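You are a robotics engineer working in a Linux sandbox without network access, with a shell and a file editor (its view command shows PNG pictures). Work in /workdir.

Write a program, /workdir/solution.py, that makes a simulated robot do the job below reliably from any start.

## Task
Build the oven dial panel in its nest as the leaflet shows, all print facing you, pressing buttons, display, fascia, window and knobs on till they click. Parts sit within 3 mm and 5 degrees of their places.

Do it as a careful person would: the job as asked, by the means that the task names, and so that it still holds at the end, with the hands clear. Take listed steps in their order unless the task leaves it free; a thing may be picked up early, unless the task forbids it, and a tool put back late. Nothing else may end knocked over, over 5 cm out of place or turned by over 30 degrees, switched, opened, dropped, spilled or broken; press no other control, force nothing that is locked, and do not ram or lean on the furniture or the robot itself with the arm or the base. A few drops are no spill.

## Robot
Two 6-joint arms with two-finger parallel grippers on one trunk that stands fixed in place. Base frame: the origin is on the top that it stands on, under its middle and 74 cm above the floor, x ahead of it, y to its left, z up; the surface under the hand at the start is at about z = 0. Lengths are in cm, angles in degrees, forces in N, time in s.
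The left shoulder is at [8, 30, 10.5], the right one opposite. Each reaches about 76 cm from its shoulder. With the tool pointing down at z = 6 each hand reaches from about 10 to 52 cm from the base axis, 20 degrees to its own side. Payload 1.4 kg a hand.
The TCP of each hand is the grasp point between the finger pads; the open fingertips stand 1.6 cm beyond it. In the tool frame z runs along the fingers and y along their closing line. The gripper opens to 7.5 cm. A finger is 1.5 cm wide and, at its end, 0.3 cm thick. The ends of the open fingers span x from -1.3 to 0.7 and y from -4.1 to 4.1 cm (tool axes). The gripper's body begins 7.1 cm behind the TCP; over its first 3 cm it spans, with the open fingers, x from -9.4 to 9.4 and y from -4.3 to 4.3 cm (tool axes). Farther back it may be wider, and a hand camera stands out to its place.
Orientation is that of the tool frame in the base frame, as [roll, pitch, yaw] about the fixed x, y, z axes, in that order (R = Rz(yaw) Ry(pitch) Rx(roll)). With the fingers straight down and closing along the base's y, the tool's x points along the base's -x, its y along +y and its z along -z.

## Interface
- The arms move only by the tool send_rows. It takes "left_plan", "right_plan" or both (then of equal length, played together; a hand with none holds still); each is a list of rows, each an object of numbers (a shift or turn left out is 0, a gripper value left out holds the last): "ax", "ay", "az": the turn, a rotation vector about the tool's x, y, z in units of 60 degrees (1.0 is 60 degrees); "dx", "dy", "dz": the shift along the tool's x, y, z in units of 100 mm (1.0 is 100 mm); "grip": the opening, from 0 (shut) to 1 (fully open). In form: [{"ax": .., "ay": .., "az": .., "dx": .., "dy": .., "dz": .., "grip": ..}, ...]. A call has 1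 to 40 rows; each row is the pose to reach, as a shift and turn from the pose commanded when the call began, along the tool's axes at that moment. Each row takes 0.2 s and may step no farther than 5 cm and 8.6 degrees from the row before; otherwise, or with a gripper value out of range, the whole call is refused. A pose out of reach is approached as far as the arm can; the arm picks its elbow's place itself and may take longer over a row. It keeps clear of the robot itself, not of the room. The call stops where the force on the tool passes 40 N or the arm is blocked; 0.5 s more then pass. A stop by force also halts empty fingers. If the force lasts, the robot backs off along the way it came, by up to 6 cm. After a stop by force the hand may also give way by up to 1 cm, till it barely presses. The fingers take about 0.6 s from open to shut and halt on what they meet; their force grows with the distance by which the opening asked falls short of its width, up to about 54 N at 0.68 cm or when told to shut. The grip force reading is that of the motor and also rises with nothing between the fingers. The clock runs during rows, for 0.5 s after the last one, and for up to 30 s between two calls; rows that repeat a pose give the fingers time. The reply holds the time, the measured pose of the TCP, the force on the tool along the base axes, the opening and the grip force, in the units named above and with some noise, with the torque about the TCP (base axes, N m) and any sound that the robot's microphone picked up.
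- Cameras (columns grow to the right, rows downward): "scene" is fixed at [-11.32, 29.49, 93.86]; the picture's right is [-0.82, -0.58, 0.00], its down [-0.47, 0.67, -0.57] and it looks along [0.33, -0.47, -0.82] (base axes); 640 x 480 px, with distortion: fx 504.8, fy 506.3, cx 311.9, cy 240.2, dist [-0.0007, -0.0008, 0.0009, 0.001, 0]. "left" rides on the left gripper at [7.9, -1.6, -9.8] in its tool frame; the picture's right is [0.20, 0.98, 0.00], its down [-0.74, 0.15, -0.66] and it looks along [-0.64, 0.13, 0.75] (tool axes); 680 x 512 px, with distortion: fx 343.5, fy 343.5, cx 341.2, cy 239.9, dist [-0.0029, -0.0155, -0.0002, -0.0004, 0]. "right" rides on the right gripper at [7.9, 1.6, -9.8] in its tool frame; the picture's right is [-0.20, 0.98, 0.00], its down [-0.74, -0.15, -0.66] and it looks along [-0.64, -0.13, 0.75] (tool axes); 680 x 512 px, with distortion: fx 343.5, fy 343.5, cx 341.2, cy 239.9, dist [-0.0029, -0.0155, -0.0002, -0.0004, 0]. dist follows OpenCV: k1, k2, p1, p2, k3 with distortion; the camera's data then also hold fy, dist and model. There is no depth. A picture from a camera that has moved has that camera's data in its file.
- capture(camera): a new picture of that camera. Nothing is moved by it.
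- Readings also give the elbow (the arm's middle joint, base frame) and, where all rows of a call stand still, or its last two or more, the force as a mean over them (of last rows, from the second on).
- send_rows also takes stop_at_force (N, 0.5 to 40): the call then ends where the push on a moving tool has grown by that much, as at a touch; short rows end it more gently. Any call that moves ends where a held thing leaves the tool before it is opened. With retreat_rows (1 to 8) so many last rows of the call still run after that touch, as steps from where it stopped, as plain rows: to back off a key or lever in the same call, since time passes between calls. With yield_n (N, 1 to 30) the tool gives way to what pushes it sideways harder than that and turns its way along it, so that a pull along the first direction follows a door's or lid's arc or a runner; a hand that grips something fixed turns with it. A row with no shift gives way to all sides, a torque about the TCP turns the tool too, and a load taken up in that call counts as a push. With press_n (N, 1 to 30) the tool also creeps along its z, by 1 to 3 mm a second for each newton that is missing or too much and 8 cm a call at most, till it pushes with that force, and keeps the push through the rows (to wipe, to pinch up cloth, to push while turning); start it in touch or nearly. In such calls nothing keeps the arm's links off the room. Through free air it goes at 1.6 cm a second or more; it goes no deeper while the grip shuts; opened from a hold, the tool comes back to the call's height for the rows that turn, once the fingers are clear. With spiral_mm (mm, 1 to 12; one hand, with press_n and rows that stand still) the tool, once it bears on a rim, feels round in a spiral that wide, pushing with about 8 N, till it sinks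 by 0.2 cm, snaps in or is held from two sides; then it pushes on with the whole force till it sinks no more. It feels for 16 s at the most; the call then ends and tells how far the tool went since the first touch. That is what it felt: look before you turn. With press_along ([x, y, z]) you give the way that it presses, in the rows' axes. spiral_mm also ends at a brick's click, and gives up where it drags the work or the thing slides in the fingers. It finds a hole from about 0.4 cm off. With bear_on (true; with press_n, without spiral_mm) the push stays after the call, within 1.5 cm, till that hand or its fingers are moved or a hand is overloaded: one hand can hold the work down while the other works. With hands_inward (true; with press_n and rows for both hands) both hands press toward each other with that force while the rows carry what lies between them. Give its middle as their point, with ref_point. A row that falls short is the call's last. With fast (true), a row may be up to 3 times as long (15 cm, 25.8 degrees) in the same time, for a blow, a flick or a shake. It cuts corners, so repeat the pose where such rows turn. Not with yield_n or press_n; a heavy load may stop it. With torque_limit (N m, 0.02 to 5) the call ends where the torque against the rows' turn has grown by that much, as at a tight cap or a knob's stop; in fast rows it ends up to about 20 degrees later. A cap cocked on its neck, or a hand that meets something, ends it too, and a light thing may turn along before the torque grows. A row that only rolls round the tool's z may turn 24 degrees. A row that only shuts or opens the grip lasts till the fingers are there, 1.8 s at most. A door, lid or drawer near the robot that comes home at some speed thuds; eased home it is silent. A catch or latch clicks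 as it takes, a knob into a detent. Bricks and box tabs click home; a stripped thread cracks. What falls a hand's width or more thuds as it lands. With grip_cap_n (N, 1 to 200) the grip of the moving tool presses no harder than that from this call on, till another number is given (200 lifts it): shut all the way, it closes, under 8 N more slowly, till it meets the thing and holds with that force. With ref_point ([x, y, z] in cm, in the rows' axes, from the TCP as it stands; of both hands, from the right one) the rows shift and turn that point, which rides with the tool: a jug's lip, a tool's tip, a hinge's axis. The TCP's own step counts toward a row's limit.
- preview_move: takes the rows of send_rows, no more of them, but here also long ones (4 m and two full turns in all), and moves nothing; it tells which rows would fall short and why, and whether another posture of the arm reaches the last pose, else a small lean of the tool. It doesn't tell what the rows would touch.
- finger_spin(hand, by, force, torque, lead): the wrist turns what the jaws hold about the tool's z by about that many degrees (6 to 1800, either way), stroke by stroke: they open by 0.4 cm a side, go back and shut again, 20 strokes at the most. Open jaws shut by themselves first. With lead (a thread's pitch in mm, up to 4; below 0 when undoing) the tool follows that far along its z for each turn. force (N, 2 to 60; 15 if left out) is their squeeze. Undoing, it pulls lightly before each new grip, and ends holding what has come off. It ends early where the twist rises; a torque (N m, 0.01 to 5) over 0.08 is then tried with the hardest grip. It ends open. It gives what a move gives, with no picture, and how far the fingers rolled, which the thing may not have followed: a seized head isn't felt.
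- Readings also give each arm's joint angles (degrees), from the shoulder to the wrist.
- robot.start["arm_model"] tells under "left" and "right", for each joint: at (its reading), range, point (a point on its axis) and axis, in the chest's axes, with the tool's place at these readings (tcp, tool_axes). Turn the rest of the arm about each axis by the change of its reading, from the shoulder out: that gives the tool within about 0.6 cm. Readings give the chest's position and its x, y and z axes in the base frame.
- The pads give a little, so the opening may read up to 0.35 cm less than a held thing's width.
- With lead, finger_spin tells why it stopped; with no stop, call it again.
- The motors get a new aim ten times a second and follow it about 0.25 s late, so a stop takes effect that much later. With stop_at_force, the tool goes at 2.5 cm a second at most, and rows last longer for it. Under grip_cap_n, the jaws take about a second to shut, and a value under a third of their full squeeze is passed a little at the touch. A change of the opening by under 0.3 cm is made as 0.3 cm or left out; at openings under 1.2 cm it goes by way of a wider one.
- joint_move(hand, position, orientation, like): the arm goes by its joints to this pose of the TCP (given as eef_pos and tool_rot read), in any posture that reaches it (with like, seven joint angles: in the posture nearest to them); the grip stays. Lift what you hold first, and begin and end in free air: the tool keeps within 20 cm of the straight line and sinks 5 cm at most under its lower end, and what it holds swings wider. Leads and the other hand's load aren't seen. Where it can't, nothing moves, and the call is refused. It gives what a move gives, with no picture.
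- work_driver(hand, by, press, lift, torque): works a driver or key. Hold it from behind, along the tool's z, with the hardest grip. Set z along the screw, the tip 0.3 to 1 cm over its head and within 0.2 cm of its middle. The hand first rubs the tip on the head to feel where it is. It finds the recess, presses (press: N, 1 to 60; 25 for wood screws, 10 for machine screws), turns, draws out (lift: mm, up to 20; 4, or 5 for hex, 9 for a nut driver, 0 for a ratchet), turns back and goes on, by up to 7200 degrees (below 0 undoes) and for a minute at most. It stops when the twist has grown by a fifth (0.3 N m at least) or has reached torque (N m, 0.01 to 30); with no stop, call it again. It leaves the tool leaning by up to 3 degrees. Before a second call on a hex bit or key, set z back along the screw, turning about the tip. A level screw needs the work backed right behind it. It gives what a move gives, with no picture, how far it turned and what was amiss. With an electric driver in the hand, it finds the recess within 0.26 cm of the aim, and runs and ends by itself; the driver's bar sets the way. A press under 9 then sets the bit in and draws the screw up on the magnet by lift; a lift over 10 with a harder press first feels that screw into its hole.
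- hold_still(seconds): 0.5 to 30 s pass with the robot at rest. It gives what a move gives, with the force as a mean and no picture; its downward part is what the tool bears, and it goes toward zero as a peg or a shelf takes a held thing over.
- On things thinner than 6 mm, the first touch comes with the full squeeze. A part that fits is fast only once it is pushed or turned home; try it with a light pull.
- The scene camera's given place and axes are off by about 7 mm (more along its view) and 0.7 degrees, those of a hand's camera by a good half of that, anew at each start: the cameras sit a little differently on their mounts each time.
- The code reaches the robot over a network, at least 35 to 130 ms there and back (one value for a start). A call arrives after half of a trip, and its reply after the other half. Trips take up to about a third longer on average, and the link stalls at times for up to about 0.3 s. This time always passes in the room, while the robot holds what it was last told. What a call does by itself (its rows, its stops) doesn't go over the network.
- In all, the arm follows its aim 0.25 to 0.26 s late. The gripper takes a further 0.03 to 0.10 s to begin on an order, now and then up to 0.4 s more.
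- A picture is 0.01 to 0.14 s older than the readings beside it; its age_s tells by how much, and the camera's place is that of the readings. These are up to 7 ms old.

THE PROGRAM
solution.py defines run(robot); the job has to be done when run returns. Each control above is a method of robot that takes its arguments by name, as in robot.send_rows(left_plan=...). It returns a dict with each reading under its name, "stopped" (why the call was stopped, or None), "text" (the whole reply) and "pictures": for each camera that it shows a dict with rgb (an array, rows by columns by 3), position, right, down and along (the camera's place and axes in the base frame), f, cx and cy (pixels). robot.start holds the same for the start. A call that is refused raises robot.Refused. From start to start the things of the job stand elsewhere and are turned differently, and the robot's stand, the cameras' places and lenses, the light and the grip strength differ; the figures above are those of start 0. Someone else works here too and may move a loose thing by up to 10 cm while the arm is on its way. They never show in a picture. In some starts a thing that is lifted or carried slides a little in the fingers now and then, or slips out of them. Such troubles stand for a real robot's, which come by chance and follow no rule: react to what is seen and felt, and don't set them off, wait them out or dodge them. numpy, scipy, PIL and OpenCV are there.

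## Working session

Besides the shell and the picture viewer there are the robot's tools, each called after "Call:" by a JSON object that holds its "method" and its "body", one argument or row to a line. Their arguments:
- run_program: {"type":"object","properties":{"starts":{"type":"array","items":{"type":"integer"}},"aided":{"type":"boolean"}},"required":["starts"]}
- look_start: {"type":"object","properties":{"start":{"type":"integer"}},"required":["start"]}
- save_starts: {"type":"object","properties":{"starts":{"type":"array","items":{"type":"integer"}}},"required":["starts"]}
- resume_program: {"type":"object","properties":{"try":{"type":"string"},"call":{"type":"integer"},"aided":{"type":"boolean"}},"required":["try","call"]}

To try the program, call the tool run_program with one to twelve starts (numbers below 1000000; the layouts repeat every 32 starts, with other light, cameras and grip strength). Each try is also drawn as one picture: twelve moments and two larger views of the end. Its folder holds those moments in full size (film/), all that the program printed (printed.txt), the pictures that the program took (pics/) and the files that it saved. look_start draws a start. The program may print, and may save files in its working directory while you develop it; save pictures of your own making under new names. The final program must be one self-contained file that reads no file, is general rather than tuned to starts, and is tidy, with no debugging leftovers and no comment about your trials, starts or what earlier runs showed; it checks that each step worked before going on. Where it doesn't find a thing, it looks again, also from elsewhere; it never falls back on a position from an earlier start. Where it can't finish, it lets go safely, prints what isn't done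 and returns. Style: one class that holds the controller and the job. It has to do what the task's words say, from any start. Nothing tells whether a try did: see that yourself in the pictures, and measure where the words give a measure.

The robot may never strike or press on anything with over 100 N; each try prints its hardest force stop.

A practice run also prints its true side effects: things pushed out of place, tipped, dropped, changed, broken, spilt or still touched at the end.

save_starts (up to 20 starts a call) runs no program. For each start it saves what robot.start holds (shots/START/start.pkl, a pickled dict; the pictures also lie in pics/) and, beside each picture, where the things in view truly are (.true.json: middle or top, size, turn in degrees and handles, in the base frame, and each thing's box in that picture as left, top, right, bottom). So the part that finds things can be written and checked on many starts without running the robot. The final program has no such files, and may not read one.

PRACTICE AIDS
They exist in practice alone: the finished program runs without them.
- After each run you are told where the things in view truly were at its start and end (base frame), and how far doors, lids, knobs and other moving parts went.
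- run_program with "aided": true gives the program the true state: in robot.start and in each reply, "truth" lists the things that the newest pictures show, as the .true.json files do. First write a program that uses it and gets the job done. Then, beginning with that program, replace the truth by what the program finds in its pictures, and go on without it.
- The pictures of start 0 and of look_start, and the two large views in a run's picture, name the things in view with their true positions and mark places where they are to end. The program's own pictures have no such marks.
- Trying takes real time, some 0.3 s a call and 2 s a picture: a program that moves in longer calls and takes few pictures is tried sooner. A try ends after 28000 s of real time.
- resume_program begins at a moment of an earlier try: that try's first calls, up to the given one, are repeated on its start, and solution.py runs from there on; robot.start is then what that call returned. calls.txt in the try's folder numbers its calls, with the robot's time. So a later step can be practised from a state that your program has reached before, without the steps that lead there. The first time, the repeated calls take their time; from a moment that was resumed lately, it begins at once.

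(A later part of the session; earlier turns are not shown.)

```bash
cd /workdir; cat dev/hooks.py; cat /tmp/x_85.py; cat /tmp/x_drop.py; ls runs | tail -40
```

```text
# ---------------------------------------------------------------- DEV HOOKS (not part of the final file)
import pickle, traceback, time, zlib, sys, os
np.set_printoptions(precision=2, suppress=True, linewidth=200)
LOGF = None; REC = []; CTL = []; NOTES = []
RESUME = None; STOP_AFTER = None
def log(*a): print(*a, file=LOGF, flush=True)
def wrap(name, before=None, after=None):
    f = getattr(PanelBuilder, name); static = isinstance(PanelBuilder.__dict__[name], staticmethod)
    def g(self, *a, **k):
        c = before(self, *a, **k) if before else None
        r = f(*a, **k) if static else f(self, *a, **k)
        if after: after(self, r, c, *a, **k)
        return r
    setattr(PanelBuilder, name, g)
def res(t, r=None): r = r or t.result; return '%s s%.2f n%d' % (t.name, r.share, r.count)
def b_send(self, arm, rows, *a, **k): return arm.joints.copy(), arm.command.copy(), self.calls
def a_send(self, r, c, arm, rows, *a, **k):
    CTL.append((arm.hand, sys._getframe(3 if sys._getframe(2).f_code.co_name == 'steer' else 2).f_code.co_name, c[0], c[1], rows[-1], arm.joints.copy(), len(rows), arm.held and arm.held.name))
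def b_note(self, arm, reply):
    extra = [l for l in reply['text'].split('\n') if not l.startswith(('left_', 'right_', 'left joints', 'right joints', 'clock', 'chest', 'head', 'stops so far'))]
    if extra: log('      TEXT', extra, 'call', self.calls)
def a_shot(self, r, c, arm, picture):
    r.i = len(REC); REC.append(dict(hand=arm.hand, jpg=cv2.imencode('.jpg', picture['rgb'], [1, 95])[1], meta={k: v for k, v in picture.items() if k != 'rgb'}, opening=arm.opening, mount=arm.mount, fits=[], cam=self.camera(r), call=self.calls, links=r.links))
def keep(self, shot, t, result, tag=''):
    REC[shot.i]['fits'].append((t.name + tag, result.pose, result.share, result.count, len(STEPS) - len(self.steps)))
def a_measure(self, r, c, shot, t):
    if t.result.count:
        keep(self, shot, t, t.result)
        if not self.surveying and t.name not in ('tray', 'rest'): log('      #%d' % shot.i, res(t), r, 'moved', to_twist(inverse(c) @ t.result.pose))
def b_measure(self, shot, t): return inverse(self.camera(shot)) @ t.pose
def a_held(self, r, c, shot):
    t = shot.arm.held; keep(self, shot, t, t.result, '*'); slid = t.taken is not c
    log('      #%d held' % shot.i, res(t), '| s%.2f n%d' % (t.slid.share, t.slid.count), 'SLID' if slid else 'vs taken', to_twist(inverse(c) @ t.grasp), 'w %.2f' % shot.arm.opening)
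    if slid: NOTES.append('slid ' + t.name)
def a_accept(self, r, c, shot, t, result):
    keep(self, shot, t, result)
    if not self.surveying: log('      #%d accept %s s%.2f n%d' % (shot.i, t.name, result.share, result.count), t.pose[:3, 3], 'yaw %.1f lean %.1f' % (yaw_of(t.pose), lean_of(t.pose)), 'FALLEN' * t.kind.fallen)
def b_survey(self): self.surveying = True; log('SURVEY call', self.calls, 'shot', len(REC))
def a_survey(self, r, c):
    self.surveying = False
    log('  ' + '; '.join('%s %s' % (t.name, 'MISSING' if t.pose is None else '%.1f,%.1f,%.0f c%.0f s%.0f' % (*t.pose[:2, 3], yaw_of(t.pose), t.best.colour * 100, t.best.share * 100)) for t in self.things if t.seat is None and (t.pose is None or getattr(t, 'best', None))))
def b_take(self, t, pick): log('  take', t.name, t.pose[:3, 3], pick.arm.hand, 'tilt', pick.grip.tilt, 'w', pick.grip.width, 'ONTO' * bool(pick.grip.onto), 'cost %.1f' % pick.cost, 'q', self.links_for(pick.arm, pick.pose @ pick.turn @ pick.grip.pose).round(), 'call', self.calls)
def a_take(self, r, c, t, pick):
    if r: log('    taken: w %.2f' % t.squeezed, 'off', to_twist(pick.grip.pose @ t.taken))
    else: log('    REPLAN'); NOTES.append('replan ' + t.name)
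def a_settle(self, r, c, arm, goal, point, *a): log('    settle %d calls' % (self.calls - c), apply(self.tool(arm), point) - apply(goal, point), to_twist(self.tool(arm) @ inverse(goal))[3:])
def a_lower(self, r, c, arm, goal, point, h): log('    lower: left %.2f' % r, apply(self.tool(arm), point) - apply(goal, point), to_twist(self.tool(arm) @ inverse(goal))[3:], 'F', self.reply[arm.hand + '_wrist_force'])
def where(self, arm):
    if arm.held: return to_twist(inverse(self.seat_of(self.steps[0])) @ self.tool(arm) @ arm.held.grasp)
    return apply(inverse(self.seat_of(self.steps[0])) @ self.tool(arm), TIPS)
def a_push(self, r, c, arm, goal, point, force, rubs=()): log('    %s %.0f' % ('rub' if len(rubs) else 'push', force), where(self, arm), 'F', self.reply[arm.hand + '_wrist_force'])
def a_ease(self, r, c, arm): log('    eased', where(self, arm)[:3], 'F', self.reply[arm.hand + '_wrist_force'])
def b_add(self, t, step): log('    SEATED', t.name, to_twist(inverse(self.seat_of(step)) @ t.pose))
def hitched(self, h):
    if 'where it was' in str(h): log('      last seek s%.2f n%d' % self.sought)
    log('HITCH', h, 'call', self.calls, 'shot', len(REC), 'in', '>'.join(f.name for f in traceback.extract_tb(h.__traceback__) if f.name != 'g')); NOTES.append('H:%s' % str(h)[:60]); self.surveying = False
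    if len([n for n in NOTES if n.startswith('H:')]) >= MAX_HITCHES: raise RuntimeError('hitches')
PanelBuilder.hitched = hitched
def surprised(self, shot, r): log('      #%d SURPRISE s%.2f n%d' % (shot.i, r.share, r.count)); NOTES.append('surprise')
PanelBuilder.surprised = surprised
def kept(self, shot, t): keep(self, shot, t, t.result); log('      #%d at seat' % shot.i, res(t))
PanelBuilder.kept = kept
def staged(self, arm, goal, point, stage): e = apply(self.tool(arm), point) - apply(goal, point); log('      stage %.2f' % stage, e, 'F', self.reply[arm.hand + '_wrist_force'])
PanelBuilder.staged = staged
def b_advance(self):
    if STOP_AFTER is not None and len(STEPS) - len(self.steps) >= STOP_AFTER: raise RuntimeError('stop')
    save(self); log('STEP', self.steps[0].name, self.steps[0].seat[:3, 3], 'call', self.calls, 'clock', self.reply['clock'], 'real %.0f cpu %.0f' % (time.time() - T0, time.process_time()))
wrap('send', b_send, a_send); wrap('note', b_note); wrap('make_shot', None, a_shot); wrap('measure', b_measure, a_measure); wrap('measure_held', lambda self, shot: shot.arm.held.taken, a_held)
wrap('find_mount', None, lambda self, r, c, arm, p: LOGF and log('mount s%.2f' % arm.mount_share)); wrap('seek', None, lambda self, r, *a, **k: setattr(self, 'sought', (r.share, r.count))); wrap('accept', None, a_accept); wrap('survey', b_survey, a_survey); wrap('take', b_take, a_take); wrap('settle', lambda self, *a: self.calls, a_settle)
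wrap('lower', None, a_lower); wrap('push', None, a_push); wrap('ease', None, a_ease); wrap('add_to_panel', b_add); wrap('advance', b_advance)
wrap('set_down', lambda self, arm, pose: log('  set down at', pose[:3, 3], round(yaw_of(pose)), 'lean %.0f' % lean_of(pose), 'q', self.posture(arm, pose @ inverse(arm.held.grasp)).round()))
wrap('seat', lambda self, arm, step, turned: log('  seat', arm.held.name, 'q', self.posture(arm, self.seat_of(step) @ turned @ inverse(arm.held.grasp)).round(), 'call', self.calls))
wrap('height_seen', None, lambda self, r, c, *a: log('    height seen', r and round(r, 2)))
wrap('resync', None, lambda self, r, c, arm: log('    resync', arm.joints - arm.command))
wrap('travel', None, lambda self, r, c, *a, **k: self.spare < 0 and (log('    TIGHT ROUTE %.1f' % self.spare), NOTES.append('tight %.1f' % self.spare)))
def save(self):
    for t in self.things:
        t.result = t.slid = None
    d = {k: v for k, v in self.__dict__.items() if k not in ('robot', 'finds') and not callable(v)}; d['reply'] = {k: v for k, v in self.reply.items() if k != 'pictures'}
    open('state%d.pkl' % self.calls, 'wb').write(zlib.compress(pickle.dumps(d), 1))
def load(b, path):
    b.__dict__.update(pickle.loads(zlib.decompress(open(path, 'rb').read()))); b.steps = STEPS[len(STEPS) - len(b.steps):]
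    for a in b.arms: a.leaning = False
    for t in b.things:
        if t.shape is t.kind.shape: t.shape = KINDS[t.name].shape
        t.kind = (FALLEN if getattr(t.kind, 'fallen', 0) else KINDS)[t.name]; t.moves = getattr(t, 'moves', 0)
class Counting:
    def __init__(s, robot): s.r = robot; s.start = robot.start; s.Refused = robot.Refused; s.b = None
    def __getattr__(s, k):
        f = getattr(s.r, k)
        def g(**kw):
            s.b.calls += 1; return f(**kw)
        return g
MAX_HITCHES = 7
def run(robot):
    global LOGF, T0
    LOGF = open('log.txt', 'w'); T0 = time.time(); c = Counting(robot)
    if RESUME:
        b = c.b = PanelBuilder.__new__(PanelBuilder); b.robot = c; load(b, RESUME); b.find_mount = lambda *a: 1; c.start = dict(pictures=dict(left=0, right=0))
        b.survey = lambda: b.__dict__.pop('survey')
    else:
        b = c.b = PanelBuilder(c); b.calls = 0; b.surveying = False
    try: b.build()
    except Exception as e: log(traceback.format_exc()[-900:]); print('FAILED', repr(e), len(b.steps), 'left')
    finally:
        log('END calls', b.calls, 'real %.0f cpu %.0f' % (time.time() - T0, time.process_time())); pickle.dump(REC, open('rec.pkl', 'wb')); pickle.dump(CTL, open('ctl.pkl', 'wb'))
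        print('; '.join(NOTES))

import glob
RESUME = sorted(glob.glob('/workdir/runs/020_start85/state4[0-3]*.pkl'))[-1]; STOP_AFTER = 14
_b = PanelBuilder.build
def build(self):
    del self.survey; r = self.robot.r.start
    for arm in self.arms:
        self.note(arm, r); arm.links = arm.command = arm.joints; arm.aim = tool_pose(arm.hand, arm.joints); arm.adrift = True; arm.parked = False; arm.grip = 0
    t = self.named['fascia']; t.kind = FALLEN['fascia']; t.pose = None; t.last = self.tool(self.arms[1])[:3, 3] * [1, 1, 0]
    _b(self)
PanelBuilder.build = build

def build(self):
    for arm in self.arms: self.find_mount(arm, self.robot.start["pictures"][arm.hand])
    self.survey(); rng = np.random.default_rng(int(abs(self.named['plate'].pose[0, 3]) * 100)); real = self.robot.r.send_rows; drop = {}
    def send_rows(**kw):
        self.calls += 1
        if drop:
            plan = list(kw.values())[0]; k = int(rng.uniform(.1, .6) * len(plan)); arm = drop.pop('arm')
            for r in plan[k:k + 2]: r['grip'] = min(1, (arm.opening + 1.5) / 7.5)
            T = arm.aim @ to_pose(np.array([plan[k][x] for x in ROW_KEYS]) * ROW_UNITS); P = self.tool(arm, joints_for(arm.hand, T)) @ arm.held.grasp
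            log('DROP', arm.held.name, P[:3, 3], 'lean %.0f' % lean_of(P), k, len(plan))
        return real(**kw)
    self.robot.send_rows = send_rows
    for name in ['spacer'] * 4 + list(BUTTON_COLOURS) + ['knob'] * 2 + ['window', 'display', 'board', 'plate', 'fascia']:
        try:
            t = next(t for t in self.loose() if t.name == name); pick = self.picks(t)[0]
            if not self.take(t, pick): continue
            arm = pick.arm; pts = self.hand_points(0)
            for _ in range(200):
                goal = np.array([rng.uniform(-50, 50), rng.uniform(0, 40), rng.uniform(70, 120), 0, 0, rng.uniform(-90, 90)]); goal[3] = 180 - goal[1] - goal[2]
                if goal[3] < 85 and 8 < self.tool(arm, goal)[2, 3] < 11 and self.clearance(arm, goal, np.vstack([pts, apply(t.grasp, self.outline_points(t.kind))]), self.obstacles()) > 3 and abs(goal - arm.links)[0] > 25: break
            drop['arm'] = arm
            self.travel(arm, goal); self.send(arm, [arm.command] * 4)
            log('NOT DROPPED')
        except (Hitch, StopIteration, IndexError) as h: log('  h', h)
    self.clear_hands(); T = {}
    cap = self.robot.r.capture
    def capture(**kw):
        r = cap(**kw); TR.append(r['truth']); return r
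    TR = []; self.robot.capture = capture; n0 = len(REC)
    self.sweep(*SWEEPS[0]); self.sweep(*SWEEPS[2])
    pickle.dump((n0, TR), open('truth.pkl', 'wb')); seen = []
    for tr in list(TR):
        for x in (tr if isinstance(tr, list) else tr['things']):
            p = np.array(x.get('centre', [0,0,0]))
            if any(w in str(x.get('name', x)) for w in ('button', 'spacer', 'knob', 'display', 'fascia', 'plate', 'dial board')) and all(np.linalg.norm(p - s) > .3 for s in seen):
                seen.append(p); log('TRUE', len(REC), x)
                try: self.look_closer(p * [1, 1, 0])
                except Hitch as h: log('  h', h)
    pickle.dump((n0, TR), open('truth.pkl', 'wb')); save(self); self.clear_hands()
PanelBuilder.build = build
025_start85
026_start85
027_start85
028_start100
028_start101
028_start102
028_start103
028_start104
028_start105
028_start106
028_start107
028_start96
028_start97
028_start98
028_start99
029_start108
029_start109
029_start110
029_start111
029_start112
029_start113
029_start114
029_start115
029_start116
029_start117
029_start118
029_start119
030_start109
031_start120
031_start121
031_start122
031_start123
031_start124
031_start125
031_start126
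031_start127
031_start128
031_start129
031_start141
031_start148
```

```bash
cd /workdir; cat src/a_geo.py src/c_parts.py
```

```text
"""Builds the oven dial panel in its nest.

Lengths are in cm and angles in degrees. Poses are 4 x 4 matrices.
"""
from itertools import cycle, islice, product, takewhile
from types import SimpleNamespace as Record

import cv2
import numpy as np
from scipy.linalg import block_diag
from scipy.spatial.transform import Rotation

# ---------------------------------------------------------------- geometry

X, Y, Z = np.eye(3)


def shift(x=0.0, y=0.0, z=0.0):
    pose = np.eye(4)
    pose[:3, 3] = x, y, z
    return pose


def turn(axis, degrees):
    pose = np.eye(4)
    pose[:3, :3] = cv2.Rodrigues(np.radians(degrees) * np.asarray(axis, float))[0]
    return pose


def inverse(pose):
    result = np.eye(4)
    result[:3, :3] = pose[:3, :3].T
    result[:3, 3] = -pose[:3, :3].T @ pose[:3, 3]
    return result


def apply(pose, points):
    return np.asarray(points, float) @ pose[:3, :3].T + pose[:3, 3]


def to_pose(twist):
    """Pose from a shift (cm) and a rotation vector (degrees)."""
    return shift(*twist[:3]) @ turn(twist[3:], 1.0)


def to_twist(pose):
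    return np.append(pose[:3, 3], Rotation.from_matrix(pose[:3, :3]).as_rotvec(degrees=True))


def adjoint(pose):
    """Maps a small twist in the pose's own frame to the outer frame."""
    rot, (x, y, z) = pose[:3, :3], np.radians(pose[:3, 3])
    result = np.zeros((6, 6))
    result[:3, :3] = result[3:, 3:] = rot
    result[:3, 3:] = np.array([[0, -z, y], [z, 0, -x], [-y, x, 0]]) @ rot
    return result


def spread(*sigmas):
    return np.diag(np.square(sigmas))


def yaw_of(pose):
    return np.degrees(np.arctan2(pose[1, 0], pose[0, 0]))


def lean_of(pose):
    return np.degrees(np.arccos(np.clip(pose[2, 2], -1, 1)))


def altered(record, **changes):
    return Record(**{**vars(record), **changes})


def unit(vectors):
    return vectors / (np.linalg.norm(vectors, axis=-1, keepdims=True) + 1e-9)


def upward(tool):
    """The steepest way up between a tool's fingers."""
    return unit(Z - tool[2, 1] * tool[:3, 1])


# ---------------------------------------------------------------- the arms

SHOULDER = {"left": np.array([6.0, 30.0, 10.5]), "right": np.array([6.0, -30.0, 10.5])}
JOINT_LOW = np.array([-140.0, -88.0, 20.0, -88.0, -88.0, -118.0])
JOINT_HIGH = np.array([140.0, 118.0, 175.0, 88.0, 88.0, 118.0])
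UPPER_ARM, FOREARM, WRIST = 26.4, (24.5, 0.0, 6.0), 7.4
TOOL = (4.4, 0.0, 16.63)
DOWN = turn(Y, 180)


def joint_frames(hand, q):
    """The frames of the six joints and, last, of the tool."""
    links = (turn(Z, q[0]), shift(x=2) @ turn(Y, q[1]), shift(z=UPPER_ARM) @ turn(Y, q[2] - 90),
             shift(*FOREARM) @ turn(Y, q[3] - 90), shift(z=-WRIST) @ turn(X, q[4]), turn(Z, q[5]),
             DOWN @ shift(*TOOL))
    frames = [shift(*SHOULDER[hand])]
    for link in links:
        frames.append(frames[-1] @ link)
    return frames[1:]


def tool_pose(hand, q):
    return joint_frames(hand, q)[-1]


def joint_twists(frames):
    """How a degree of each joint moves the tool, as twists in the base frame."""
    return np.column_stack([adjoint(frame)[:, axis] for frame, axis in zip(frames, (5, 4, 4, 4, 3, 5))])


def joints_for(hand, pose):
    """Joint angles that give the tool this pose; beyond the arm's length they leave the joints' range."""
    wrist = apply(pose, np.negative(TOOL)) - SHOULDER[hand]
    azimuth = np.degrees(np.arctan2(wrist[1], wrist[0]))
    pitch, side, roll = Rotation.from_matrix((turn(Z, -azimuth) @ pose @ DOWN)[:3, :3]).as_euler("YXZ")
    out, up = np.hypot(*wrist[:2]) - 2 + WRIST * np.sin(pitch), wrist[2] + WRIST * np.cos(pitch)
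    forearm = np.linalg.norm(FOREARM)
    cosine = np.clip((out ** 2 + up ** 2 - UPPER_ARM ** 2 - forearm ** 2) / (2 * UPPER_ARM * forearm), -1, 1)
    bend = np.arccos(cosine)
    shoulder = np.arctan2(out, up) - np.arctan2(forearm * np.sin(bend), UPPER_ARM + forearm * cosine)
    elbow = bend + np.arctan2(FOREARM[2], FOREARM[0])
    return np.append(azimuth, np.degrees([shoulder, elbow, pitch + np.pi - shoulder - elbow, side, roll]))


def read_tool(reply, hand):
    pose = shift(*reply[hand + "_eef_pos"])
    pose[:3, :3] = Rotation.from_euler("xyz", reply[hand + "_tool_rot"], degrees=True).as_matrix()
    return pose


def read_camera(picture):
    pose = shift(*picture["position"])
    pose[:3, :3] = Rotation.from_matrix(np.transpose([picture[k] for k in ("right", "down", "along")])).as_matrix()
    return pose



# ---------------------------------------------------------------- the things of the job
# In its own frame a thing's x runs along its length and its print reads from -y.

BUTTON_COLOURS = {"red": RED, "orange": (190, 110, 40), "yellow": (200, 184, 52), "white": WHITE,
                  "blue": (52, 92, 172), "green": (45, 135, 70)}
SWITCHES = (-7.7, -5.9, -4.1, 4.1, 5.9, 7.7)
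POSTS = tuple(product((-10.0, 10.0), (1.4, -1.4)))
SHAFTS = (-10.6, 10.6)
KEY = (-6.0, 0.8)


def nest_shape():
    guides = [(x, 0, 1.2, 3.6) for x in (-13.6, 13.6)]
    guides += [(x, y, 2.4, 1.2) for x, y in product((-10.75, 10.75), (-3.53, 3.53))]
    bevel = [(rectangle(0, 0, 29.72, 9.43), -0.13), (rectangle(0, 0, 29.6, 9.3), 0)]
    return joined([solid(bevel, LIGHT, None, TABLE, "top foot"), bulk(0, 0, 29.6, 9.3, -0.8, -0.2),
                   mark(rectangle(0, -4.06, 9, 1.26), 0, ANY, ANY),
                   block(circle(*KEY, 0.78, 12), 0, 0.5, RED, None, LIGHT, "sides foot"),
                   *(mark(circle(x, y, 0.82, 12), 0.11, ANY, ANY) for x, y in rectangle(0, 0, 27.88, 7.56)),
                   *(solid([(rectangle(x, y, a, b), 0), (rectangle(x, y, a, b), 0.35),
                            (rectangle(x, y, a - 0.5, b - 0.5), 0.6)], ANY) for x, y, a, b in guides)])


def plate_shape(ground=None):
    """The plate's rim shows only against a known ground."""
    rims = [hollow(block(rectangle(0, 0, 26, 5.8), 0, 0.8, GREY, None, ground))] if ground else []
    return joined([*rims, bulk(0, 0, 25.9, 5.7, 0, 0.25),
                   *(bulk(0, y, 24, 0.12, 0, 1.15) for y in (-2.55, 2.55)),
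                   *(bulk(x, 0, 0.12, 3.9, 0, 1.15) for x in (-12.64, 12.64)),
                   mark(circle(*KEY, 1.81), 0.3, RED, GREY), mark(circle(*KEY, 0.96, 12), 0.3, GREY, RED),
                   *(block(circle(x, y, 0.4, 8), 0.3, 1.2, DARK, None, GREY, "sides foot") for x, y in POSTS),
                   *(bulk(x, y, 0.25, 0.25, 0.3, 2.8) for x, y in POSTS)])


def board_shape():
    pieces = [block(rectangle(0, 0, 24.8, 4.62), -0.17, 0, GREEN, (110, 130, 110)),
              block(rectangle(0, 0.4, 3.8, 0.9), 0, 0.58, BLACK, None, GREEN)]
    for x, y in POSTS:
        pieces += [mark(circle(x, y, 0.85, 12), 0, GOLD, GREEN), mark(circle(x, y, 0.5, 8), 0, BLACK, GOLD)]
    for x in SHAFTS:
        pieces += [block(rectangle(x, 0, 1.4, 1.4), 0, 0.8, LIGHT, None, GREEN, "top"),
                   block(circle(x, 0, 0.88, 12), 0.8, 1.8, ANY, show="sides"),
                   block(circle(x, 0, 0.6, 12), 1.8, 2.6, ANY, show="sides"), bulk(x, 0, 0.3, 0.3, 2.6, 3.1)]
    for x, colour in zip(SWITCHES, BUTTON_COLOURS.values()):
        pieces += [mark(rectangle(x, -1.15, 1.22, 0.47), 0, colour, GREEN),
                   block(rectangle(x, 0, 1.2, 1.2), 0, 0.4, BLACK, None, GREEN), bulk(x, 0, 0.3, 0.3, 0.4, 1.1)]
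    return joined(pieces)


def fascia_shape(holes=()):
    shell = [bulk(0, 0, 26, 5.8, -0.2, 0), *(bulk(0, y, 26, 0.2, -3.3, 0) for y in (-2.8, 2.8)),
             *(bulk(x, 0, 0.2, 5.8, -3.3, 0) for x in (-12.9, 12.9))]
    openings = [rectangle(0, 0, 5.2, 2.4), *(circle(x, 0, 1.09 if x in SHAFTS else 1.55, 16) for x in holes)]
    return joined([hollow(block(rectangle(0, 0, 26, 5.8), -3.3, 0, BLACK)), *shell,
                   mark(rectangle(0, 2.09, 16.9, 0.12), 0, WHITE, BLACK),
                   *(mark(outline, z, ANY, ANY) for outline in openings for z in (0, -0.2))])


def display_shape():
    body, face = rectangle(0, 0, 5.0, 2.2), rectangle(0, 0, 4.84, 2.05)
    return joined([block(body, -0.89, 0, WHITE, show="sides foot"),
                   hollow(solid([(body, -0.89), (face, 0)], BLACK, WHITE, show="top")),
                   block(rectangle(0, 0.4, 3.0, 0.25), -1.4, -0.89, GOLD, show="sides foot"),
                   mark(rectangle(0, 0.2, 3.85, 1.25), 0, WHITE, BLACK),
                   *(mark(circle(x, y, 0.33, 6), 0, BLACK, WHITE)
                     for x, y in product((-1.56, -0.695, 0.695, 1.56), (0.44, -0.03)))])


def window_shape():
    return joined([block(rectangle(0, 0, 5.8, 3.0), -0.55, 0, LIGHT, DARK, show="top"),
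                   mark(rectangle(0, 0, 4.67, 1.87), 0, BLACK, LIGHT)])


def button_shape(colour):
    return joined([block(circle(0, 0, 1.4, 28), -1.8, -0.05, colour), mark(circle(0, 0, 0.5, 12), -1.8, BLACK, colour)])


def spacer_shape():
    return joined([block(circle(0, 0, 1.2, 24), -1.8, 0, GOLD, BRASS),
                   *(mark(circle(0, 0, 0.5, 12), z, BLACK, GOLD) for z in (-0.05, -1.8))])


def knob_shape():
    return joined([block(circle(0, 0, 2.8), -1.8, -0.05, BLACK), mark(circle(0, 0, 2.42), 0, LIGHT, BLACK),
                   mark(circle(0, 0, 0.6, 12), -1.8, BLACK, DARK)])


def tray_shape():
    tiers = [(rounded(26.8, 12.27, 0.77), -0.4), (rounded(27, 12.5, 0.77), 0.7)]
    return joined([hollow(solid(tiers, DARK, None, TABLE, "top foot")), bulk(0, 0, 26, 11.5, -0.4, 0),
                   *(bulk(0, y, 26, 0.3, 0, 0.65) for y in (-5.95, 5.95)),
                   *(bulk(x, 0, 0.3, 11.5, 0, 0.65) for x in (-13.2, 13.2))])


def rest_shape():
    return joined([block(rectangle(0, 0, 22, 12.4), -0.3, 0, BLUE, None, TABLE),
                   *(bulk(x, -3, 0.8, 5.6, 0, 1.1) for x in (-6, 6)),
                   *(bulk(x, 3.8, 5.8, 3.2, 0, 0.6) for x in (-4.5, 4.5))])


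def finger_shape(opening):
    """The outline that the open fingers show to the hand's camera, in the tool's frame."""
    corners = np.array([[0.666, 2.387, -5.158], [0.667, 0.756, -1.253], [0.651, 0.379, 0.939], [0.333, 0.031, 1.606],
                        [-0.737, -0.038, 1.182], [-5.124, 0.239, -3.679], [0.696, 0.01, 1.366], [0.696, 0.13, 1.366]])
    edges = []
    for side, (i, count) in product((1, -1), ((0, 30), (1, 16), (3, 6), (4, 40), (6, 4))):
        start, end, inside = (np.array([*corners[i:i + 2], (-0.5, 0.6, -4)]) + [0, opening / 2, 0]) * [1, side, 1]
        start, end = start + (end - start) * 0.08, end + (start - end) * 0.08
        normal = unit(np.cross(end - start, inside - start))
        edges.append(edge(start, end, [normal, -normal], [inside] * 2, [BLACK] * 2, GREY,
                          spacing=np.linalg.norm(end - start) / count))
    return Record(edges=np.vstack(edges), solids=[])


def tipped(angle, width, height):
    """The stance of a box that is turned about its length; its frame is at its top."""
    across, up = abs(turn(X, angle)[2, 1:3])
    return shift(z=(width * across + height * up) / 2) @ turn(X, angle) @ shift(z=height / 2)


def grips(width, depth, yaws=(0, 180), at=(0.0, 0.0, 0.0), cost=0.0, tilts=(0, 15, 30, 42), rolls=(0,), swings=(0,),
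          lying=np.eye(4), onto=()):
    """Ways to hold a thing with the fingertips `depth` below the point `at`, tilted about their closing line.

    A grip whose closing line is skew, by a roll or a swing, reaches farther but only serves to move the thing.
    One for a thing that has turned over is given for it `lying` so, and serves to tip it `onto` a better stance.
    """
    def pose(yaw, roll, tilt):
        turned = turn(Z, yaw) @ turn(X, roll) @ turn(Y, -tilt) @ DOWN
        return inverse(lying) @ shift(*at) @ shift(z=0.45 - depth) @ turned @ shift(z=-1.15)

    angles = (sorted({*some, *np.negative(some)}) for some in (tilts, rolls, swings))
    return [Record(pose=pose(yaw + swing, roll, tilt), shut=pose(yaw + swing / 2, roll / 2, tilt), width=width,
                   skew=np.hypot(roll, swing), onto=onto, seats=abs(tilt) <= 15 and not (roll or swing or onto),
                   tilt=abs(tilt),  # DEV
                   cost=cost + (min(abs(tilt), 45) / 20) ** 2 + np.hypot(roll, swing) / 3)
            for yaw, tilt, roll, swing in product(yaws, *angles)]


def kind(shape, length, width, low, high, colours, **more):
    """What is known of a kind of thing.

    `low` and `high` bound it along its z. `colours` fill its outline at the z of `face`, but for a `core`;
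    `askew` tells how it looks from the side. A `keyed` thing has a right way round. It lies `raised` above the
    table (mean and deviation), perhaps on the things in `lies_on`, and `leans` by about that much round its x and
    y; most often it lies `flat`, in the first of its `stances`, in any of which it may be let go. After a fall it
    may also lie in one of its `upsets`, from which the `rescues` take it. A part meets the panel `entry` above
    its seat, is `rubbed` about if it sticks there, needs force from the height `tight` on, and perhaps `clicks`.
    """
    facts = dict(shape=shape, carried=shape, fitted=shape, body=shape, length=length, width=width, low=low, high=high,
                 round=length == width, count=1, colours=colours, face=0.0, core=None, askew=None, opening=None,
                 keyed=False, raised=(0.0, 0.02), lies_on=(), leans=(0.1, 0.05), flat=True, stances=[shift(z=-low)],
                 fallen=False, upsets=[], grips=[], rescues=[], entry=0.0, rubbed=False, tight=0.0, clicks=False)
    return Record(**{**facts, **more})


def small(shape, width, colours, headed=True, **more):
    """A round part. After a fall it is tipped from its head onto its side, and from its side nearly onto its foot."""
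    def stances(angle):
        return [turn(Z, yaw) @ tipped(angle, width, 1.8) for yaw in range(0, 360, 30)]

    side, over = stances(90)[0], stances(180)[0]
    rescues = grips(width, 1.1, (0,), (0, 0, 1.8), 5.0, (36,), lying=over, onto=stances(106))
    rescues += grips(width, 1.1, (0,), tilts=(54,), onto=stances(16))
    return kind(shape, width, width, -1.8, 0.0, colours, raised=(0.3, 0.25), leans=(3.0, 3.0), lies_on=("tray", "rest"),
                grips=grips(width, 1.1, (0,)), upsets=[side, over] if headed else [side], rescues=rescues, **more)


def fascia_rescues():
    """From its face it is tipped onto its side by a wall, and from its side so far that it drops onto its rim."""
    def stances(*angles):
        return [tipped(angle, 5.8, 3.3) for angle in angles]

    by_wall = [grips(0.2, 1.6, at=(x, y, 3.3), cost=5.0, tilts=(0, 20), lying=stances(180)[0], onto=stances(97, -97))
               for x in (0, -5, 5) for y in (-2.8, 2.8)]
    by_side = [grips(3.3, 1.4, at=(x, 0, 5.8), tilts=(0, 20), lying=side, onto=stances(25, -25))
               for x in (0, -5, 5) for side in stances(90, 270)]
    return sum(by_wall + by_side, [])


GROUND = ("nest", "tray", "rest")
SOCKET = (0.0, 0.4, 0.58)
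KINDS = {
    "nest": kind(nest_shape(), 29.6, 9.4, -0.8, 0.6, [LIGHT, WHITE]),
    "leaflet": kind(bulk(0, 0, 42, 29.7, -14, 0), 42.0, 29.7, -14.0, 0.0, [LIGHT, (215, 215, 205), (150, 152, 145)]),
    "tray": kind(tray_shape(), 27.0, 12.5, -0.4, 0.7, [DARK], face=0.3),
    "rest": kind(rest_shape(), 22.0, 12.4, -0.3, 1.1, [BLUE, GREEN]),
    "plate": kind(plate_shape((150, 175, 192)), 26.0, 5.8, 0.0, 2.8, [GREY], keyed=True, face=0.5, raised=(0.0, 0.3),
                  leans=(2.0, 1.0), entry=1.0, carried=plate_shape((175, 185, 192)), fitted=plate_shape(),
                  grips=[g for x in (0, -4, 4) for g in grips(5.8, 0.0, at=(x, 0, 0.2), cost=abs(x) / 3)]),
    "fascia": kind(fascia_shape(SHAFTS + SWITCHES), 26.0, 5.8, -3.3, 0.0, [BLACK, (45, 50, 55)], keyed=True, face=-1.5,
                   raised=(0.0, 0.3), leans=(2.0, 1.0), entry=0.65, clicks=True, opening=(5.0, 2.2),
                   rubbed=True, fitted=fascia_shape(), body=bulk(0, 0, 26, 5.8, -3.3, 0),
                   upsets=[tipped(angle, 5.8, 3.3) for angle in (90, 180, 270)], rescues=fascia_rescues(),
                   grips=[g for x in (0, -4, 4) for g in grips(5.8, 1.9, at=(x, 0, 0), cost=abs(x) / 2)]
                   + grips(5.8, 1.8, rolls=(9, 16))),
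    "board": kind(board_shape(), 24.8, 4.6, -0.16, 3.2, [GREEN, (70, 112, 95)], keyed=True, raised=(0.9, 0.8),
                  leans=(7.0, 3.0), flat=False, lies_on=GROUND + ("plate", "fascia"), entry=0.7,
                  grips=grips(3.8, 0.5, (90, 270), SOCKET) + grips(0.9, 0.5, (0, 180), SOCKET, 1.0)),
    "window": kind(window_shape(), 5.8, 3.0, -0.9, 0.0, [GREY, LIGHT], core=(4.67, 1.87, [BLACK, (35, 42, 60)]),
                   raised=(0.8, 0.5), leans=(3.0, 2.0), lies_on=GROUND, entry=0.4, tight=0.15, clicks=True,
                   grips=grips(3.0, 0.45) + grips(5.8, 0.45, (90, 270), cost=1.0)),
    "display": kind(display_shape(), 5.0, 2.2, -1.4, 0.0, [BLACK, DARK], core=(3.85, 1.25, [DARK, GREY, LIGHT]),
                    askew=dict(colours=[BLACK, DARK, GREY, LIGHT, WHITE], core=None, face=-0.5), keyed=True,
                    raised=(0.1, 0.5), leans=(20.0, 6.0), lies_on=GROUND, entry=0.6, tight=0.6, clicks=True,
                    stances=[shift(z=z) @ turn(X, lean) for z, lean in ((1.26, 20), (1.4, 0), (1.4, 35), (1.6, -20))],
                    upsets=[tipped(angle, 2.2, 0.89) for angle in (90, 180, 270)],
                    grips=grips(2.2, 0.65) + grips(2.2, 0.8, rolls=(10, 20))
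                    + grips(5.0, 0.7, (90, 270), cost=0.5, tilts=(0, 15, 30, 42, 52, 62, 72), swings=(0, 8, 15))),
    "knob": small(knob_shape(), 2.8, [LIGHT, WHITE], count=2, entry=1.2, clicks=True),
    **{name: small(button_shape(colour), 1.4, [colour, np.multiply(colour, 0.8 if colour is WHITE else 0.55)],
                   face=-0.7, entry=0.7, clicks=True) for name, colour in BUTTON_COLOURS.items()},
    "spacer": small(spacer_shape(), 1.2, [GOLD, BRASS], headed=False, count=4, face=-0.6, entry=2.5),
}


def fallen(name):
    """A kind of part after a fall: it may lie anywhere, askew, and turned over."""
    usual = KINDS[name]
    lies_on = tuple(other for other in KINDS if other not in (name, "leaflet")
                    and max(KINDS[other].length, usual.length) > 10)
    askew = dict(colours=[BLACK, DARK], face=-0.6) if name == "knob" else usual.askew
    lie = dict(raised=(0.3, 0.35)) if usual.round else dict(raised=(1.0, 2.0), leans=(18.0, 12.0))
    return altered(usual, fallen=True, lies_on=lies_on, askew=askew, grips=usual.grips + usual.rescues, **lie)


def settled(kind, pose):
    """The stance that a part at this pose is nearest to, and the level pose on which it has that stance."""
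    if kind.round and 45 < lean_of(pose) < 135:
        pose = pose @ turn(Z, np.degrees(np.arctan2(-pose[2, 0], pose[2, 1])))
    stance = min([kind.stances[0], *kind.upsets], key=lambda stance: lean_of(pose @ inverse(stance)))
    foot = pose @ inverse(stance)
    return shift(*foot[:2, 3]) @ turn(Z, yaw_of(foot)), stance


FALLEN = {name: fallen(name) for name in KINDS}

# The leaflet's steps: each part, what it sits on, and its seat in the nest's frame.
STEPS = [Record(name=name, base=base, seat=shift(*at)) for name, base, at in (
    ("plate", "nest", (0, 0, 0)), *(("spacer", "nest", (x, y, 2.1)) for x, y in POSTS), ("board", "nest", (0, 0, 2.26)),
    *((name, "board", (x, 0, 4.48)) for name, x in zip(BUTTON_COLOURS, SWITCHES)), ("display", "board", (0, 0, 3.71)),
    ("fascia", "nest", (0, 0, 4.1)), ("window", "nest", (0, 0, 4.8)),
    *(("knob", "board", (x, 0, 6.0)) for x in SHAFTS))]
```

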